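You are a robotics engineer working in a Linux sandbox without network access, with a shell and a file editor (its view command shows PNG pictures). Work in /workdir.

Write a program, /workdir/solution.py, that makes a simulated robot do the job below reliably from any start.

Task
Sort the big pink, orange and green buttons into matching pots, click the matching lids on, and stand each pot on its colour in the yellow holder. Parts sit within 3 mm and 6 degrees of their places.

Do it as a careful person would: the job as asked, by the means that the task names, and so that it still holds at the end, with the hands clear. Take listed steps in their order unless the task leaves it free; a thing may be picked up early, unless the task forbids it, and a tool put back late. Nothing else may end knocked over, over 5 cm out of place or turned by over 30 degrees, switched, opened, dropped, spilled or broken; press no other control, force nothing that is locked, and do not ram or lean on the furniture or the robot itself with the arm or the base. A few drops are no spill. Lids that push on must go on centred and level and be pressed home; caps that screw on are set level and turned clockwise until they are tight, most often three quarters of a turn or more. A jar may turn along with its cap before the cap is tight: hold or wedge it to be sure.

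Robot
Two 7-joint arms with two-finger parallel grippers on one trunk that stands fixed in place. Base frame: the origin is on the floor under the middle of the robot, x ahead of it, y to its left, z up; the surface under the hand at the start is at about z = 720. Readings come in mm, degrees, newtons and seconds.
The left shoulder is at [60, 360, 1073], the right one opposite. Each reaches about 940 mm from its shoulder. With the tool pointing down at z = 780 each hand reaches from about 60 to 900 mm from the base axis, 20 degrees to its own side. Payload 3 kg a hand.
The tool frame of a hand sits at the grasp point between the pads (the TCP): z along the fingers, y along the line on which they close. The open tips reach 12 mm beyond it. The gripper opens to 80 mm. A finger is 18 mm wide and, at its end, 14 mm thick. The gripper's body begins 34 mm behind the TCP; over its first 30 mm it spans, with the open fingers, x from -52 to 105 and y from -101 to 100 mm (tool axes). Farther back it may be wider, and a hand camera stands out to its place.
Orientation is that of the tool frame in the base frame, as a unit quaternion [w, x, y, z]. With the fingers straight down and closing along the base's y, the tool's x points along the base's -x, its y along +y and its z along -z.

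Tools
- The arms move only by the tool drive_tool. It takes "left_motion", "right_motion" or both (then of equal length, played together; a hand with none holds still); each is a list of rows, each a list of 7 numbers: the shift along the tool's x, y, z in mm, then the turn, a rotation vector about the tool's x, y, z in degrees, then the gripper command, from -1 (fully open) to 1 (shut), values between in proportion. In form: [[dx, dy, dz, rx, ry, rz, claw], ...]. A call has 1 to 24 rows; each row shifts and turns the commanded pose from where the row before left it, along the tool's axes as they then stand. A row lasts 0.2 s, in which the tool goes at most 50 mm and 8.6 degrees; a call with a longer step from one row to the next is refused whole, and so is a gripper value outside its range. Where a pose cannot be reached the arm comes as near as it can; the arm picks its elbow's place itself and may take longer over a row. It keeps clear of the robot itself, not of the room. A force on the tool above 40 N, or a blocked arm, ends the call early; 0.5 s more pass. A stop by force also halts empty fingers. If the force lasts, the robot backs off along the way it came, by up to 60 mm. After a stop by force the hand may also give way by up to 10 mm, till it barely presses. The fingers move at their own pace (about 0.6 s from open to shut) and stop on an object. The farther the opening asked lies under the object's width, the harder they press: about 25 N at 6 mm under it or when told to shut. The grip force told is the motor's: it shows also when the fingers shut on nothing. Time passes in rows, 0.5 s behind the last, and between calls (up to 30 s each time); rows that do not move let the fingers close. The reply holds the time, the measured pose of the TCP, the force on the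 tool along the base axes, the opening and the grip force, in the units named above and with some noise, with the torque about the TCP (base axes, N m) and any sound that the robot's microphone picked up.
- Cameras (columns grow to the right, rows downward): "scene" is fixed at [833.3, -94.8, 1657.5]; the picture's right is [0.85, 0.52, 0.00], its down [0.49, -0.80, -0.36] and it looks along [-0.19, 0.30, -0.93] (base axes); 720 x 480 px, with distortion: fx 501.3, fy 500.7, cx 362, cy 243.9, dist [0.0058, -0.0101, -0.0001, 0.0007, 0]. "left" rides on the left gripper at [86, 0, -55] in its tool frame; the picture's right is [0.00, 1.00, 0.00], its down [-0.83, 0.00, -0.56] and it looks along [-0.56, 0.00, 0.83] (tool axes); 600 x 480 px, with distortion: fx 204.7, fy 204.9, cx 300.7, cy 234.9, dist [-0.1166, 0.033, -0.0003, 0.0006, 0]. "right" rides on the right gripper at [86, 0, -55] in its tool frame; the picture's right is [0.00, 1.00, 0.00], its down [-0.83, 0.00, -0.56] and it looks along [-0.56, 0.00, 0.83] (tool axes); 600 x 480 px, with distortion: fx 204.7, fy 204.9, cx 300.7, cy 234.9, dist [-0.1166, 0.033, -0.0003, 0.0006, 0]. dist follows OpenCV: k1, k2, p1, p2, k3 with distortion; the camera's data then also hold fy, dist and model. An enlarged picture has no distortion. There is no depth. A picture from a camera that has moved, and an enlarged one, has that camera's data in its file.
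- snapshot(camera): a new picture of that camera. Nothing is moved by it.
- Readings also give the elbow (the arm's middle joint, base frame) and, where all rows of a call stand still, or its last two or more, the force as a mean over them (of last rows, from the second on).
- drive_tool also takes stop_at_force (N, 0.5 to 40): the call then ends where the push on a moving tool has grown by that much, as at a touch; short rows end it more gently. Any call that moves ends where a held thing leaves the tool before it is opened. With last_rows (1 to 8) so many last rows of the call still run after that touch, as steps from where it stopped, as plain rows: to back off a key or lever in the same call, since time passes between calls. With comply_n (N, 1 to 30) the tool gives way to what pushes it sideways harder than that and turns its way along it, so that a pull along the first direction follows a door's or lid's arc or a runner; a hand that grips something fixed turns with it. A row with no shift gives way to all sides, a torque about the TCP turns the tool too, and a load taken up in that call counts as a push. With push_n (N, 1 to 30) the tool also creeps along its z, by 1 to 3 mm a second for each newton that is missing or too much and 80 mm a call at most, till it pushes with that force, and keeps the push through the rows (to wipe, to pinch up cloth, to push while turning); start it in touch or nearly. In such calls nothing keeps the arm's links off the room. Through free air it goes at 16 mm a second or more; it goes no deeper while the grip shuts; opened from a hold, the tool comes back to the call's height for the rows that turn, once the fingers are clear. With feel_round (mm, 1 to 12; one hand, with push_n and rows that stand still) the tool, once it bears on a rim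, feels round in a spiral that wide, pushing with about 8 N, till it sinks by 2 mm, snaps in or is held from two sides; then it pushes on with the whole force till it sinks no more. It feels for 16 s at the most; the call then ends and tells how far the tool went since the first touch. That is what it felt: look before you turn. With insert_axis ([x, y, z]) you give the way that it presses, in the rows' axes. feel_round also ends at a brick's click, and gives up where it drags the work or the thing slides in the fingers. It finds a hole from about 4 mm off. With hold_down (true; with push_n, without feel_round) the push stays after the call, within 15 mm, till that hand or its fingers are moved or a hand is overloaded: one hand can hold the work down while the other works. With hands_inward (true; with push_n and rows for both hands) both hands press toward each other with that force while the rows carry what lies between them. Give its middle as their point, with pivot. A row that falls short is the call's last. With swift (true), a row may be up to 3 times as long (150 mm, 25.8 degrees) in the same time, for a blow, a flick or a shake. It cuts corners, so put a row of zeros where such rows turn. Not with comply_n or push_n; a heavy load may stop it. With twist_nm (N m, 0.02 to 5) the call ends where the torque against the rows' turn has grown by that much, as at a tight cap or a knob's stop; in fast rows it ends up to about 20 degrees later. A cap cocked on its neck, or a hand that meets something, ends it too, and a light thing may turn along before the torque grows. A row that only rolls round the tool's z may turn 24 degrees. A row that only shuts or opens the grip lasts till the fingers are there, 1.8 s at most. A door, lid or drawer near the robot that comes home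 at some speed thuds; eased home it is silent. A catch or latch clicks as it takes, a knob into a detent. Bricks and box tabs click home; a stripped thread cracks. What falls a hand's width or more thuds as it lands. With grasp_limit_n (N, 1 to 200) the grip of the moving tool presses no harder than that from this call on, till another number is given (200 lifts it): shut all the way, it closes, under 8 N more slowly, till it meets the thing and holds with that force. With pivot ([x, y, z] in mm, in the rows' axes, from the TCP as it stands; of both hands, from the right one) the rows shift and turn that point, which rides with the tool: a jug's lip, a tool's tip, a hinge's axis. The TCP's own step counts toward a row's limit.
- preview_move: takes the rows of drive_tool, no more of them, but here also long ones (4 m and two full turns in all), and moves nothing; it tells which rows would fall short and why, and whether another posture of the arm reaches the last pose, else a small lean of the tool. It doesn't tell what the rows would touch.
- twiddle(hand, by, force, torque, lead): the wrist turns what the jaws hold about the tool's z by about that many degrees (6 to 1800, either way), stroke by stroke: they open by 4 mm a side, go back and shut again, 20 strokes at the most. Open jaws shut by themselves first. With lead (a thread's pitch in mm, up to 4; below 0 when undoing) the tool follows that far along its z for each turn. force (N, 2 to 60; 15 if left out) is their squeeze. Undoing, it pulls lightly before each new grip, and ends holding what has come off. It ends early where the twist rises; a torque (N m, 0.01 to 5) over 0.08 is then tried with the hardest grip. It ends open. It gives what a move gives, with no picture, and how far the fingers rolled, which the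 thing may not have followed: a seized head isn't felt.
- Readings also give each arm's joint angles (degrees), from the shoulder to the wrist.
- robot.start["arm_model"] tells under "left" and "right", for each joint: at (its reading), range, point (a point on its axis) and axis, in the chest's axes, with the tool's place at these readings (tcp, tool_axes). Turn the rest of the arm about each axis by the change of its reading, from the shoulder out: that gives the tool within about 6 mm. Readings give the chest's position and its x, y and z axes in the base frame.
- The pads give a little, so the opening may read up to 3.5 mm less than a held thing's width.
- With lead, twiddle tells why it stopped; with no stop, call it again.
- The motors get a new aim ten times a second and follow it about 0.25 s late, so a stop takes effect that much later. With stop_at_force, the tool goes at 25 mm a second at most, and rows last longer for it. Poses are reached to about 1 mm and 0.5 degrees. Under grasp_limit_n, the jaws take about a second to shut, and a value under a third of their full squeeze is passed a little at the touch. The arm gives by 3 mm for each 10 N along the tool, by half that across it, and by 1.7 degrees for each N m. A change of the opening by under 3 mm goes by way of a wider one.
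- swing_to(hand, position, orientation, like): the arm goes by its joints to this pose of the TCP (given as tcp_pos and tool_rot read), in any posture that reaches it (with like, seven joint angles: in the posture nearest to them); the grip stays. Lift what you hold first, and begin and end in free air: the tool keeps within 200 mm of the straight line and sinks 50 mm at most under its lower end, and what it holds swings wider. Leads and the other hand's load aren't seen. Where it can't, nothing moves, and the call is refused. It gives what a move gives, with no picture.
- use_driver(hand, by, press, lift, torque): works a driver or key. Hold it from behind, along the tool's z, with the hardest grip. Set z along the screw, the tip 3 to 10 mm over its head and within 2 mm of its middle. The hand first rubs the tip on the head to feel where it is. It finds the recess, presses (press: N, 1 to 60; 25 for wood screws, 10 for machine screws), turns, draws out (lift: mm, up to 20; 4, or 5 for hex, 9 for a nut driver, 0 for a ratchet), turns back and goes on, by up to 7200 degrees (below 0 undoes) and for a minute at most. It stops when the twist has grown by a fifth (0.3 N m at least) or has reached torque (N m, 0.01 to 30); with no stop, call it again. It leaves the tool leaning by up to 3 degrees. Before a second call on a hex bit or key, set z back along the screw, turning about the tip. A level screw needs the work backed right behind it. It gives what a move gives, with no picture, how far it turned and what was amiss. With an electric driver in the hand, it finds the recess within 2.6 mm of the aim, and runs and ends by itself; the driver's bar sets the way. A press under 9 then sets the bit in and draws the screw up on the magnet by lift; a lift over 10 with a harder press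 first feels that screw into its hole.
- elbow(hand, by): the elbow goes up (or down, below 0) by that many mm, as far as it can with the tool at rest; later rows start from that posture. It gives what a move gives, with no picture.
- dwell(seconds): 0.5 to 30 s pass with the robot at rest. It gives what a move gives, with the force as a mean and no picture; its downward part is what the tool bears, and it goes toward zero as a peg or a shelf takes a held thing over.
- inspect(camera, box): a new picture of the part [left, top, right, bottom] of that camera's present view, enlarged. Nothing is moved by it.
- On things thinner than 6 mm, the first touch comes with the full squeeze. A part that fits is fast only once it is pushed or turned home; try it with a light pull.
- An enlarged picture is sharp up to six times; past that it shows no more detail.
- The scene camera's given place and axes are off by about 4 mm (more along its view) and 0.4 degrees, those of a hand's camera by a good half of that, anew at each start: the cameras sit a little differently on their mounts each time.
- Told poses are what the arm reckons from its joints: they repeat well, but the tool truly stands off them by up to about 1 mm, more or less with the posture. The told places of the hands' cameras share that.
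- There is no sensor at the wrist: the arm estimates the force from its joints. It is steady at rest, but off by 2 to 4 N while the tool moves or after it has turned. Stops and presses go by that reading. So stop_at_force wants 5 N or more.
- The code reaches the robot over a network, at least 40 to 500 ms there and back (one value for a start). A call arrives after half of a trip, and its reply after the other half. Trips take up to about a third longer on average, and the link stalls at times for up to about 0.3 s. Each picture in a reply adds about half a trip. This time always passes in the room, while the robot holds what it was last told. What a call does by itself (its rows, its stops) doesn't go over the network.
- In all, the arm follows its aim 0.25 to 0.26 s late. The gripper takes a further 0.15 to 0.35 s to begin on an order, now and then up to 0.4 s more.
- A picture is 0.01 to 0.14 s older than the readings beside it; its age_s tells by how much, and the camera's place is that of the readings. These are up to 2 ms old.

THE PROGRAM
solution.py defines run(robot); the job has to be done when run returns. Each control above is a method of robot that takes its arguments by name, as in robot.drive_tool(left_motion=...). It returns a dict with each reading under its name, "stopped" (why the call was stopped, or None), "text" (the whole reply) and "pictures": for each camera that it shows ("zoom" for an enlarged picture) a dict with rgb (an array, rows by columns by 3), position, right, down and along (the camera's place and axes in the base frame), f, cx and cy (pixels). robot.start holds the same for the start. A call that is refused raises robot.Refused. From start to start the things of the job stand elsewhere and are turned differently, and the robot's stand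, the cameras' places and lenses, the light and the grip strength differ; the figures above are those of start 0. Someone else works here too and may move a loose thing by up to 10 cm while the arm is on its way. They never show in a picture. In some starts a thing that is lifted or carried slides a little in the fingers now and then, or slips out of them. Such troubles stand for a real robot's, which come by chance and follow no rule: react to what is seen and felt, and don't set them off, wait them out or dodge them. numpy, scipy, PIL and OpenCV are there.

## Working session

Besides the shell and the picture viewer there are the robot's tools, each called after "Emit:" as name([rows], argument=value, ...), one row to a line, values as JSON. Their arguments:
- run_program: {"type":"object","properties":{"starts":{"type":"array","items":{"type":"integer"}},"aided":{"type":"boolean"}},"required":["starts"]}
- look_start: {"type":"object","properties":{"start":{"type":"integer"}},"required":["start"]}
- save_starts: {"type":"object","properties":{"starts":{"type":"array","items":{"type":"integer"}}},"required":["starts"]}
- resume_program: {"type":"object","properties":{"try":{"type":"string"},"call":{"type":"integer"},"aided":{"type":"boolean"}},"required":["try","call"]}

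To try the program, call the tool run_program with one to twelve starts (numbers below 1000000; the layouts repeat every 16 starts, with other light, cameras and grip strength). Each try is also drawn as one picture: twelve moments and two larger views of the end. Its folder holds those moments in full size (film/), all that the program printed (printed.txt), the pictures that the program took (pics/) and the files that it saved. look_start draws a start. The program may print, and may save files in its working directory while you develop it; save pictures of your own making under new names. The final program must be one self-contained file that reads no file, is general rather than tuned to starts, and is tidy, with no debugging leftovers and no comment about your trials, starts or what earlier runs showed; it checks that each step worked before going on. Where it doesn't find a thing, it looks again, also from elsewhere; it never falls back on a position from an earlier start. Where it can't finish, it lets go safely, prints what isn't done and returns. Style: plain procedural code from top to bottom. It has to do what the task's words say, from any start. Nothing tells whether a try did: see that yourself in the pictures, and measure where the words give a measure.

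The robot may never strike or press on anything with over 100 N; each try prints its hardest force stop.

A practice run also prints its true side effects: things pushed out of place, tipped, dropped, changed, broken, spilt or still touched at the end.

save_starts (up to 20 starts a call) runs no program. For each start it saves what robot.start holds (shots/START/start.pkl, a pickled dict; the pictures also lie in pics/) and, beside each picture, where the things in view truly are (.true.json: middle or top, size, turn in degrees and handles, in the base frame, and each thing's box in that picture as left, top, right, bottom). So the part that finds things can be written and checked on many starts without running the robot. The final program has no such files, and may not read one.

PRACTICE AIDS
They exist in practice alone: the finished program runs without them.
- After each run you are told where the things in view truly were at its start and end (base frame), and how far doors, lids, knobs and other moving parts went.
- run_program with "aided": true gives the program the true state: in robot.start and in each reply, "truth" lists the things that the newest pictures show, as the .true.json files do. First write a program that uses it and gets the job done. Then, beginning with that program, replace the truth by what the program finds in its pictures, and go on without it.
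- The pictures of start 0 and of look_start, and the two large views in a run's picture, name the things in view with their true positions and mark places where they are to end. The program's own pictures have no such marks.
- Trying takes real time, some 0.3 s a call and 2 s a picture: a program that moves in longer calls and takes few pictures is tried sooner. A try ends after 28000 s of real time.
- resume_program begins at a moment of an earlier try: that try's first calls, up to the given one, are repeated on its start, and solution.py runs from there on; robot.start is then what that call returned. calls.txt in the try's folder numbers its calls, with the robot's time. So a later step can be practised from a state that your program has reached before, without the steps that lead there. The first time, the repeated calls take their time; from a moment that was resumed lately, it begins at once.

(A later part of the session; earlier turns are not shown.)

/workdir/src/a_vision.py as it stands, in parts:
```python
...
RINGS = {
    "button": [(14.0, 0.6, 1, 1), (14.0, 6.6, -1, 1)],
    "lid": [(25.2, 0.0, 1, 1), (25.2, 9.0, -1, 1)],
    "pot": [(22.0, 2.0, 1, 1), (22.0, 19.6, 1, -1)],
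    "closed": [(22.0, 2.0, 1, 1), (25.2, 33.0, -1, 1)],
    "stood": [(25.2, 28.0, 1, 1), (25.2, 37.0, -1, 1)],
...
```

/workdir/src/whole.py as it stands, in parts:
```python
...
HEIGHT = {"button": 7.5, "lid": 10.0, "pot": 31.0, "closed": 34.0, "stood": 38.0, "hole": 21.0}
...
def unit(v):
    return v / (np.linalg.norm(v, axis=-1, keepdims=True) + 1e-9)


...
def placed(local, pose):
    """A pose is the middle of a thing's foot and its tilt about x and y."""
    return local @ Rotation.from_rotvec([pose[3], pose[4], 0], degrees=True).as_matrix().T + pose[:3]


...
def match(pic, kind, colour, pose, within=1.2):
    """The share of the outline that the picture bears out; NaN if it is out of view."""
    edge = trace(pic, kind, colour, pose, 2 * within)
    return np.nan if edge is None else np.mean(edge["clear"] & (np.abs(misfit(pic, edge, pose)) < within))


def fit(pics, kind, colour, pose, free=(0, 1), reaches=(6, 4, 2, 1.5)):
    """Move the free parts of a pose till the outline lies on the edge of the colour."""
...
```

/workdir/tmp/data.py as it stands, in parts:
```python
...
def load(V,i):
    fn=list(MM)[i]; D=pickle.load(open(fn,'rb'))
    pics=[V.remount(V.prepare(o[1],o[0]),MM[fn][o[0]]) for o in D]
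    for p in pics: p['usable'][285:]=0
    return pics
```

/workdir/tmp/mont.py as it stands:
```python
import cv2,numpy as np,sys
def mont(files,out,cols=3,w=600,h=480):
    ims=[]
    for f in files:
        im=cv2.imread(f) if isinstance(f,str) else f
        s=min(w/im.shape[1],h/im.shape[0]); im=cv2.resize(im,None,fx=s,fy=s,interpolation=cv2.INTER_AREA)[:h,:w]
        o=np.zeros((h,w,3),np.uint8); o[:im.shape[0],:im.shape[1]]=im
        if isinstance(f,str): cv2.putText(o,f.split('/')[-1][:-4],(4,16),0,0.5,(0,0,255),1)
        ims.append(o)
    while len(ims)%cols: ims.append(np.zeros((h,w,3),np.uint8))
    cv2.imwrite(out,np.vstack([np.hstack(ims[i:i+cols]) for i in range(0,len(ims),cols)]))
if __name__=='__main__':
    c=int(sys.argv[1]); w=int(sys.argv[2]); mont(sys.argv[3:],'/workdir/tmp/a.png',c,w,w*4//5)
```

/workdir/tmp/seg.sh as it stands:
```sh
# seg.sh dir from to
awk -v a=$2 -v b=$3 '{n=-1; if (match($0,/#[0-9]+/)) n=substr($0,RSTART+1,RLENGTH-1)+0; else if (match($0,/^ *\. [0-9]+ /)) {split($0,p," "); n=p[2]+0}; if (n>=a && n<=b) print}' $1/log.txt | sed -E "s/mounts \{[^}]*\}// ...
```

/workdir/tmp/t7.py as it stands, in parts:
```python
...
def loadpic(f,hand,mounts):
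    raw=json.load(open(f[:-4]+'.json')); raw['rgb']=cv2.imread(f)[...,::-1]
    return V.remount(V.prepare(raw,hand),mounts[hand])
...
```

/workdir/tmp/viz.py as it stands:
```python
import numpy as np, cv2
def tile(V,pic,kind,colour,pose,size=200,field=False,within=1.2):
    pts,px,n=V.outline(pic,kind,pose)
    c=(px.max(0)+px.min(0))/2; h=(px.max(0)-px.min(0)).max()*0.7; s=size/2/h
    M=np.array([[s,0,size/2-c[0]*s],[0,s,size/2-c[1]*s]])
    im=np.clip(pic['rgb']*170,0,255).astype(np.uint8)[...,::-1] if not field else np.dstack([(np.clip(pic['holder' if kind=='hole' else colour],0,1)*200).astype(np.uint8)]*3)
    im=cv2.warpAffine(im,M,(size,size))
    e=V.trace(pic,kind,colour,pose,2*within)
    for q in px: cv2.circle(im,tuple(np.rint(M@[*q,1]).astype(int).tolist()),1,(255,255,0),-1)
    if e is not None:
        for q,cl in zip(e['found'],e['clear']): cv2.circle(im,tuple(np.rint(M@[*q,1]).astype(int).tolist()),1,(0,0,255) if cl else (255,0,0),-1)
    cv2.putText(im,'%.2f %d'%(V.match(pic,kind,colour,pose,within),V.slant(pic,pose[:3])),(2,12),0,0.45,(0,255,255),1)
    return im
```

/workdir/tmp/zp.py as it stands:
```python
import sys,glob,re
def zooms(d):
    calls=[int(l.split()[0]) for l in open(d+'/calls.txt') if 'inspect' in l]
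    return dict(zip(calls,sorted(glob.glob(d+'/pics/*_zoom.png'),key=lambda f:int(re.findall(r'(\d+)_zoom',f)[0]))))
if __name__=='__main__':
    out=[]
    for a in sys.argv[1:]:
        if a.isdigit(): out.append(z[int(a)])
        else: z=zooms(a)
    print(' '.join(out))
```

```bash
cd /workdir && cat > tmp/t8.py <<'E'
import sys,re,glob,cv2,json,itertools,numpy as np,pickle
sys.path[:0]=['/workdir/tmp','/workdir/src']
import whole as V
from zp import zooms
from t7 import loadpic
from viz import tile
from mont import mont
def arr(s): return np.array(s.replace(',',' ').split(),float)
def cases(pat='/workdir/runs/00[89]_start*'):
  for d in sorted(glob.glob(pat)):
    z=zooms(d); log=open(d+'/log.txt').read()
    mounts=pickle.load(open(d+'/world27.pkl','rb'))['mounts']
    for m in re.finditer(r'check_grip #(\d+) foot .*pose \[([^]]*)\] \S+ err \[([^]]*)\] tilt (\d+)',log):
        n=int(m[1]); pre=log[:m.start()]
        col,kind,p=re.findall(r'= locate #\d+ (\w+) (\w+) \[([^]]*)\]',pre)[-1]; hand=re.findall(r'= plan #\d+ (\w+)',pre)[-1]
        pk=arr(re.findall(r'\[([^]]*)\] F .*\n *= pick',pre)[-1]); tcp=arr(re.findall(r'\[([^]]*)\] F ',pre)[-1])
        prior=arr(p); prior[:3]+=tcp-pk
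        true=V.placed(np.array([0,0,V.HEIGHT['pot' if kind=='closed' else kind]/2]),arr(m[2]))-arr(m[3])
        yield d[-7:],n,kind,col,loadpic(z[n],hand,mounts),prior,true,int(m[4])
if __name__=='__main__':
  C=list(cases()); 
  for kind in ('button','lid','closed'):
    for name,steps in (('prior',[]),('xy',[((0,1),(7,5,3,2,1))]),('xy+tilt',[((0,1),(7,5,3)),((0,1,3,4),(3,2,1,1))]),('xyz',[((0,1),(7,5,3)),((0,1,2),(3,2,1,1))]),('all',[((0,1),(7,5,3)),(range(5),(3,2,1,1))])):
        E=[];T=[]
        for d,n,k,col,pic,pose,true,tilt in C:
            if k!=kind: continue
            for free,re_ in steps: pose=V.fit([pic],k,col,pose,free,re_)
            e=V.placed(np.array([0,0,V.HEIGHT['pot' if k=='closed' else k]/2]),pose)-true
            f=V.unit((true-pic['eye'])[:2]); t=V.placed(np.array([0,0,57.3]),pose)-pose[:3]
            E.append([e[:2]@f,np.cross(f,e[:2]),e[2],t[:2]@f,np.cross(f,t[:2]),V.match(pic,k,col,pose,0.7),V.match(pic,k,col,pose)]); T.append((E[-1][5],tile(V,pic,k,col,pose,220,within=0.7)))
        E=np.array(E); print(kind,name,len(E),'mean',E.mean(0)[:5],'sd',E.std(0)[:5],'max',np.abs(E).max(0)[:5],np.sort(E[:,5])[:3],np.sort(E[:,6])[:3])
        if name=='xy': globals().setdefault('TT',[]).extend([t[1] for t in sorted(T,key=lambda t:t[0])[:6]])
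  mont(TT,'/workdir/tmp/a.png',6,220,220)
E
python3 tmp/t8.py 2>&1 | grep -v Warn | grep -v np.cross
```

```text
[[-164.0, 164.0], [-99.0, 99.0], [-164.0, 164.0], [6.0, 174.0], [-164.0, 164.0], [-33.0, 179.0], [-209.0, 119.0]]
button prior 81 mean [ 0.32 -0.22 -0.06  0.    0.  ] sd [0.96 0.67 0.7  0.   0.  ] max [2.97 1.93 3.1  0.   0.  ] [0.13 0.13 0.15] [0.22 0.25 0.28]
button xy 81 mean [ 0.82  0.59 -0.06  0.    0.  ] sd [1.3  0.75 0.7  0.   0.  ] max [3.31 2.28 3.1  0.   0.  ] [0.4  0.6  0.62] [0.73 0.75 0.75]
button xy+tilt 81 mean [ 0.87  0.57 -0.06  0.79 -0.25] sd [1.36 0.75 0.7  2.64 1.71] max [ 3.86  2.28  3.1  11.46  7.04] [0.63 0.7  0.7 ] [0.73 0.75 0.82]
button xyz 81 mean [ 1.22  0.58 -0.61  0.    0.  ] sd [1.19 0.75 1.12 0.   0.  ] max [5.52 2.3  5.26 0.   0.  ] [0.65 0.7  0.73] [0.72 0.75 0.78]
button all 81 mean [ 2.36  0.57 -1.47 -1.41 -0.41] sd [2.32 0.76 1.92 3.03 1.69] max [20.78  2.35 16.38 22.04  6.43] [0.58 0.6  0.75] [0.72 0.72 0.8 ]
lid prior 24 mean [ 0.47  0.08 -0.17  0.    0.  ] sd [0.88 0.68 0.43 0.   0.  ] max [3.22 1.89 1.   0.   0.  ] [0.13 0.2  0.27] [0.37 0.53 0.73]
lid xy 24 mean [ 0.74  0.61 -0.17  0.    0.  ] sd [0.95 0.66 0.43 0.   0.  ] max [3.3  1.53 1.   0.   0.  ] [0.62 0.63 0.73] [0.8  0.83 0.85]
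lid xy+tilt 24 mean [ 0.81  0.6  -0.17 -0.79 -0.07] sd [1.04 0.66 0.43 0.78 0.2 ] max [3.77 1.52 1.   2.1  0.38] [0.77 0.77 0.78] [0.8  0.83 0.85]
lid xyz 24 mean [0.49 0.61 0.08 0.   0.  ] sd [0.73 0.66 0.62 0.   0.  ] max [1.78 1.56 1.43 0.   0.  ] [0.77 0.77 0.78] [0.8  0.85 0.87]
lid all 24 mean [ 1.44  0.61 -0.79 -1.6  -0.07] sd [0.74 0.68 0.68 0.33 0.2 ] max [2.99 1.52 2.37 2.59 0.54] [0.78 0.83 0.85] [0.8  0.85 0.87]
closed prior 24 mean [ 0.67 -0.39  0.19  0.    0.  ] sd [0.84 0.7  0.44 0.   0.  ] max [2.48 1.7  0.94 0.   0.  ] [0.25 0.32 0.36] [0.46 0.52 0.62]
closed xy 24 mean [0.92 0.22 0.19 0.   0.  ] sd [0.89 0.8  0.44 0.   0.  ] max [3.08 1.57 0.94 0.   0.  ] [0.47 0.5  0.57] [0.6  0.73 0.77]
closed xy+tilt 24 mean [ 0.86  0.19  0.17 -1.13  0.34] sd [0.92 0.86 0.43 1.76 1.47] max [3.18 1.54 0.92 4.87 3.39] [0.66 0.7  0.71] [0.76 0.8  0.82]
closed xyz 24 mean [0.91 0.23 0.14 0.   0.  ] sd [1.03 0.82 0.62 0.   0.  ] max [2.42 1.57 1.97 0.   0.  ] [0.62 0.66 0.67] [0.79 0.79 0.81]
closed all 24 mean [ 0.95  0.22  0.01 -1.07  0.08] sd [0.95 0.88 0.58 1.26 1.43] max [2.75 1.67 1.54 2.82 4.07] [0.73 0.75 0.75] [0.79 0.8  0.82]
```

View /workdir/tmp/a.png

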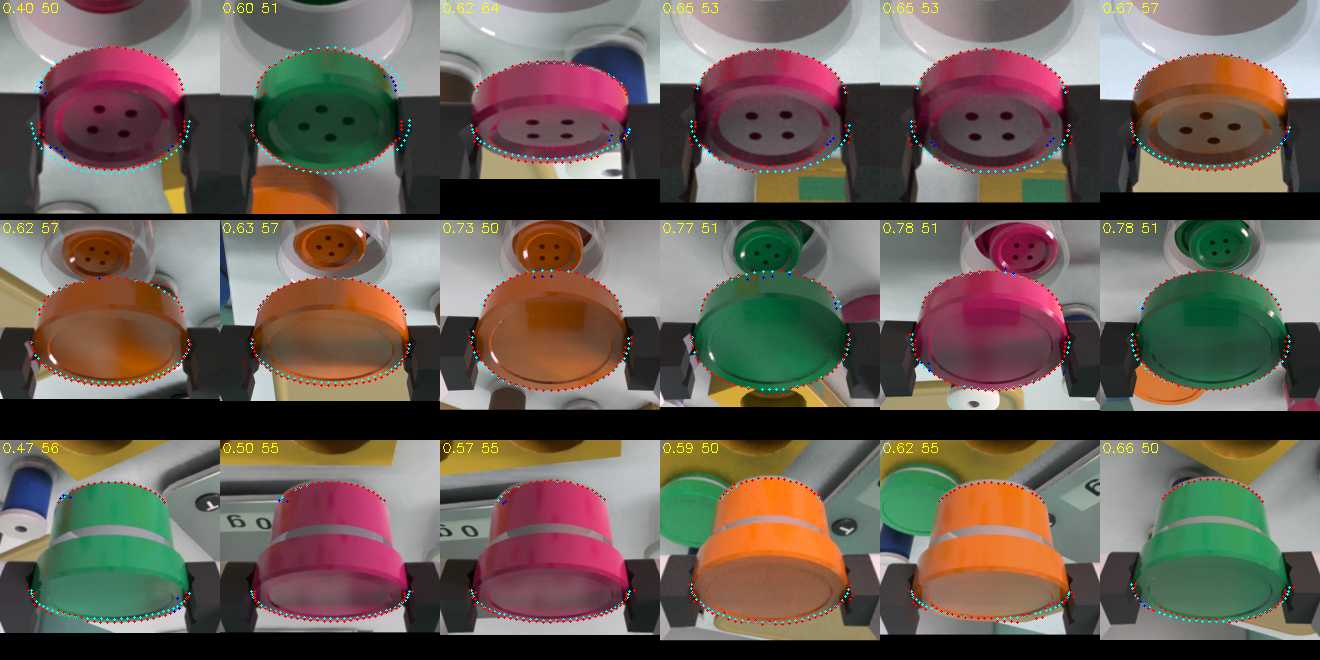

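```bash
cd /workdir && sed -i '/^print(pickle/d' tmp/t7.py && cat > tmp/t9.py <<'E'
from t8 import *
C=list(cases())
def mid(k,pose): return V.placed(np.array([0,0,V.HEIGHT['pot' if k=='closed' else k]/2]),pose)
for d,n,k,col,pic,pose,true,tilt in C:
    e=mid(k,pose)-true
    if abs(e[2])>1.5 or np.hypot(*e[:2])>2.5 or tilt>1: print(d,n,k,e,tilt)
for kind,opts in (('lid',[[(25.2,a,1,1),(r,h,-1,1)] for a,r,h in ((0,25.2,9),(0,25.2,9.5),(0,25,9.5),(0,25,10),(0.3,25,10))]),('button',[[(r,a,1,1),(r2,h,-1,1)] for r,a,r2,h in ((14,.6,14,6.6),(13.8,.3,13.8,7),(13.7,.2,13.6,7.3))]),('closed',[[(22,2,1,1),(r,h,-1,1)] for r,h in ((25.2,33),(25,33.5),(25,34))])):
  for o in opts:
    V.RINGS[kind]=o; E=[]
    for d,n,k,col,pic,pose,true,tilt in C:
        if k!=kind: continue
        p0=pose
        pose=V.fit([pic],k,col,pose,(0,1),(7,5,3,1)); m0=V.match(pic,k,col,pose,0.5); pose=V.fit([pic],k,col,pose,range(5),(2,2,1,1))
        e=mid(k,pose)-true; f=V.unit((true-pic['eye'])[:2]); t=V.placed(np.array([0,0,57.3]),pose)-pose[:3]
        E.append([e[:2]@f,e[2],t[:2]@f,m0,V.match(pic,k,col,pose,0.5)])
    E=np.array(E); print(kind,o,np.median(E,0),E.std(0),E.min(0)[3:])
E
cd tmp && python3 t9.py
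```

```text
_start0 130 button [0.37 0.25 3.1 ] 0
_start1 67 button [ 0.35 -0.31 -1.06] 2
_start1 81 button [ 0.4  -1.03  1.8 ] 0
_start1 124 button [0.27 0.69 2.7 ] 0
_start2 214 button [-2.35 -1.95 -0.66] 0
_start4 54 button [ 0.5  -0.95 -0.7 ] 2
_start4 99 button [ 1.   -0.7  -1.39] 2
_start5 97 button [ 0.22 -0.73 -0.7 ] 2
_start5 173 button [ 0.53 -0.49 -0.59] 4
_start7 134 button [ 0.62 -0.59  0.27] 2
_start8 81 button [ 0.5   2.64 -0.4 ] 0
_start8 245 lid [ 0.65  3.6  -0.2 ] 0
lid [(25.2, 0, 1, 1), (25.2, 9, -1, 1)] [ 1.52 -0.86 -1.55  0.74  0.88] [0.74 0.68 0.34 0.1  0.05] [0.55 0.77]
lid [(25.2, 0, 1, 1), (25.2, 9.5, -1, 1)] [ 1.91 -1.39 -1.12  0.79  0.88] [0.75 0.68 0.34 0.14 0.04] [0.43 0.77]
lid [(25.2, 0, 1, 1), (25, 9.5, -1, 1)] [ 1.58 -1.06 -0.98  0.78  0.9 ] [0.76 0.68 0.36 0.11 0.05] [0.55 0.77]
lid [(25.2, 0, 1, 1), (25, 10, -1, 1)] [ 1.92 -1.61 -0.63  0.69  0.92] [0.78 0.71 0.4  0.22 0.05] [0.22 0.78]
lid [(25.2, 0.3, 1, 1), (25, 10, -1, 1)] [ 1.74 -1.58 -0.84  0.72  0.9 ] [0.78 0.71 0.4  0.19 0.05] [0.3  0.78]
button [(14, 0.6, 1, 1), (14, 6.6, -1, 1)] [ 2.05 -1.18 -1.49  0.82  0.9 ] [1.08 0.97 2.01 0.14 0.08] [0.37 0.58]
button [(13.8, 0.3, 1, 1), (13.8, 7, -1, 1)] [ 1.53 -0.85  0.04  0.83  0.9 ] [1.15 0.92 1.92 0.13 0.08] [0.35 0.6 ]
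button [(13.7, 0.2, 1, 1), (13.6, 7.3, -1, 1)] [ 1.12 -0.58  0.97  0.87  0.92] [1.08 0.86 1.95 0.14 0.08] [0.37 0.57]
closed [(22, 2, 1, 1), (25.2, 33, -1, 1)] [ 0.96 -0.11 -1.64  0.69  0.78] [0.98 0.6  1.3  0.13 0.06] [0.43 0.69]
closed [(22, 2, 1, 1), (25, 33.5, -1, 1)] [ 1.25 -0.31 -1.27  0.72  0.82] [1.01 0.59 1.5  0.13 0.06] [0.4 0.7]
closed [(22, 2, 1, 1), (25, 34, -1, 1)] [ 1.54 -1.01 -0.9   0.58  0.81] [1.09 0.61 1.61 0.15 0.07] [0.19 0.61]
```

```bash
cd /workdir && W=200 sh tmp/seg.sh runs/009_start8 236 256 | sed -E 's/J \[[^]]*\]//'; echo; W=200 sh tmp/seg.sh runs/008_start0 123 130 | sed -E 's/J \[[^]]*\]//'; echo;  W=200 sh tmp/seg.sh runs/009_start8 59 81 | sed -E 's/J \[[^]]*\]//'
```

```text
   . 236 456.5 right 24  [599.3, -41.5, 787.5] F [0.0, -0.9, -6.3] w 60.1 0.1 
   . 237 457.5 right 1  [599.4, -41.3, 788.0] F [0.6, -1.4, -5.8] w 60.1 0.1 
   = locate #238 orange lid [597.2 -41.3 720.1   0.    0. ] 0.90 err [-1.8  2.7  0.1] tilt 0
   . 239 459.3 right 2  [597.9, -40.1, 783.1] F [0.6, -1.4, -5.2] w 60.1 0.0 
   . 240 460.4 right 2  [597.2, -41.1, 783.3] F [0.5, 0.3, -5.9] w 60.1 0.1 
   . 241 464.0 right 14 S7 [597.1, -42.3, 735.4] F [-0.3, -0.3, 1.0] w 60.1 0.0 
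   . 242 465.9 right 1  [597.1, -42.1, 735.4] F [-1.0, -0.2, 0.7] w 49.0 35.8 
   = pick #242 
   . 243 467.6 right 5  [597.2, -42.3, 787.9] F [0.7, 0.0, -0.4] w 49.0 35.3 
   . 244 470.8 right 12  [826.6, -116.2, 787.1] F [-0.3, -0.4, 2.8] w 49.0 35.6 
   = carry #244 
   = check_grip #245 foot [ 1.6  0.2 14.7] pose [ 826.8 -115.6  772.4    1.2   -0.6] 0.92 err [0.7 3.3 0.4] tilt 0
   = locate #245 orange pot [ 826.9 -123.7  720.     0.     0. ] 1.00 err [-0.1  2.3  0.5] tilt 0
   . 246 472.5 right 2  [826.5, -125.5, 781.7] F [-0.5, 0.7, 1.6] w 49.0 36.2 
   click_on #246 [ 826.7 -124.2  758.7   53.1    8. ]
     . 247 474.4 right 6 S7 [827.1, -125.2, 768.1] F [0.1, -0.9, 1.0] w 49.0 35.7 
     . 248 475.6 right 2  [826.0, -124.1, 767.9] F [-0.8, -0.6, 1.0] w 49.0 36.1 
     . 249 476.9 right 2  [827.0, -124.2, 768.8] F [-0.2, -1.2, 0.8] w 49.0 35.7 
     . 250 482.5 right 23 S18 [829.7, -123.7, 759.1] F [0.4, -1.0, 1.6] w 49.0 35.7  heard: snap stopped in row 23 (right hand): force
     . 251 483.6 right 2  [827.0, -124.0, 759.2] F [1.4, -0.8, 1.0] w 49.0 36.0 
     . 252 485.5 right 1  [826.9, -124.1, 758.3] F [1.2, 0.4, -0.7] w 59.9 0.0 
     . 253 487.3 right 4  [826.9, -123.7, 787.4] F [0.9, 1.0, -2.4] w 59.9 0.1 
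     . 254 488.5 right 2  [834.2, -115.5, 786.5] F [1.2, -0.3, 0.3] w 59.9 0.1 
     = locate #255 orange closed [ 826.8 -123.6  720.     0.     0. ] 0.96 err [-0.2  2.4  0.5] tilt 0
   = click_on #255 [('ton', [-1, -4, 23], 0), ('ton', [0, -6, 8], 0), ('ton', [-3, -6, 15], 0), ('pot', [0, -2, 15], 0), ('lid', [0, -2, 29], 0)]
 = transfer #255 
 transfer #255 t=488.5 green closed [ 751.2 -124.1  720.4    0.     0. ] -> green hole [796.6  83.7 719.8   0.    0. ]
   = plan #255 left direct=True merit 12.6 room [21.8 38.4] take [ 751.2 -124.1  755.9 -215.   -22. ] put [ 796.6   83.7  759.3 -212.6  -22. ]
   . 256 490.6 right 4  [835.2, -116.2, 817.3] F [1.5, -1.0, -1.2] w 59.9 0.0 

   = locate #123 green button [794.9 389.5 720.2   0.    0. ] 0.92 err [-0.1 -0.5 -0. ] tilt 0
   . 124 209.2 left 2  [795.4, 389.7, 784.1] F [-1.6, -0.3, -0.2] w 37.0 0.1 
   . 125 210.3 left 2  [794.2, 389.1, 782.8] F [-0.7, 0.4, -0.4] w 37.0 0.1 
   . 126 214.0 left 15 S7 [794.8, 389.1, 733.0] F [-0.8, -1.1, -0.2] w 37.0 0.1 
   . 127 215.3 left 1  [794.8, 389.2, 733.1] F [-1.0, -0.4, 0.7] w 26.7 24.6 
   = pick #127 
   . 128 217.1 left 5  [794.7, 389.6, 786.4] F [0.7, -0.1, 0.0] w 26.7 25.1 
   . 129 222.4 left 23  [709.3, -56.1, 788.2] F [0.1, -0.2, 0.4] w 26.4 24.7 
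   = carry #129 
   = check_grip #130 foot [-2.6  0.4 17.3] pose [706.8 -56.8 770.9  -0.8   2. ] 0.92 err [-2.1 -0.7 -1.3] tilt 0
   = locate #130 green pot [708.9 -55.3 720.4   0.    0. ] 1.00 err [-0.1 -0.3  0.9] tilt 0

   = put_in_pot #59 [('ton', [-1, -1, 8], 0), ('pot', [0, -2, 15], 0)]
 = transfer #59 
 transfer #59 t=99.7 orange button [706.3 130.4 723.9   0.    0. ] -> orange pot [ 826.7 -124.2  720.     0.     0. ]
   = plan #59 None
   . 60 104.9 right 12  [499.5, -419.4, 919.4] F [1.9, -0.2, 0.2] w 37.4 0.0 
   . 61 110.5 left 24  [687.9, 153.2, 795.6] F [-0.7, 0.7, 0.6] w 0.0 28.2 
   . 62 111.9 left 3  [703.2, 131.1, 785.9] F [-1.4, -0.1, -0.3] w 0.0 27.7 
   = locate #63 orange button [706.1 130.1 723.9   0.    0. ] 0.97 err [ 0.1  1.1 -0.4] tilt 0
   . 64 113.4 left 2  [703.4, 131.1, 781.1] F [-0.3, 0.3, -1.3] w 0.0 27.9 
   . 65 114.6 left 2  [703.1, 131.3, 782.6] F [0.0, 0.6, -1.0] w 0.0 27.7 
   . 66 117.9 left 12 S7 [703.7, 130.4, 746.9] F [0.6, -0.2, 1.1] w 0.0 28.6 
   . 67 119.8 left 7 S5 [703.4, 130.3, 743.4] F [0.0, 0.0, 1.9] w 0.0 28.9  stopped in row 6 (left hand): force
   . 68 124.0 left 17 {'push_n': 4} [679.8, 136.3, 743.7] F [-0.5, 0.6, 2.8] w 0.0 28.2 
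   . 69 125.6 left 4  [679.4, 137.0, 786.0] F [1.8, 0.0, -1.0] w 0.0 27.8 
   = slide_free #69 
 = transfer #69 
 transfer #69 t=125.6 orange button [682.  136.6 723.9   0.    0. ] -> orange pot [ 826.7 -124.2  720.     0.     0. ]
   = plan #69 right direct=True merit 15.1 room [10.6  9.9] take [682.  136.6 738.7  68.6   8. ] put [ 826.7 -124.2  767.3   53.1    8. ]
   . 70 127.3 left 4  [679.4, 137.2, 816.0] F [-1.1, 0.6, 0.0] w 0.0 28.0 
   . 71 132.9 left 24  [513.8, 399.5, 909.5] F [-1.3, -3.1, -3.4] w 0.0 28.3 
   . 72 134.4 left 3  [499.3, 421.0, 916.9] F [-2.5, -3.2, -2.0] w 0.0 27.5 
   . 73 138.8 right 17  [683.0, 136.5, 787.9] F [0.0, -1.2, -2.9] w 37.4 0.1 
   = locate #74 orange button [681.4 137.8 723.9   0.    0. ] 1.00 err [-0.6  2.8 -0.4] tilt 0
   . 75 140.3 right 2  [682.4, 137.4, 782.3] F [1.4, 0.7, -1.8] w 37.4 0.0 
   . 76 141.5 right 2  [681.8, 138.0, 783.6] F [0.4, -0.2, -2.3] w 37.4 0.0 
   . 77 145.0 right 14 S7 [681.2, 138.5, 739.4] F [-0.1, -0.6, 0.0] w 37.4 0.0 
   . 78 146.4 right 1  [681.3, 138.4, 739.4] F [-0.3, -0.5, 0.2] w 26.1 36.2 
   = pick #78 
   . 79 148.2 right 5  [682.1, 138.2, 788.3] F [0.8, -0.3, -0.5] w 26.1 36.4 
   . 80 151.6 right 13  [826.4, -123.8, 787.4] F [0.2, -1.1, -0.2] w 26.1 35.9 
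   = carry #80 
   = check_grip #81 foot [ 0.2  0.5 16.8] pose [ 827.3 -121.8  770.8    2.2   -1.5] 0.93 err [ 1.2  5.1 -1.5] tilt 0
   = locate #81 orange pot [ 826.6 -123.6  720.     0.     0. ] 0.97 err [-0.4  2.4  0.5] tilt 0
```

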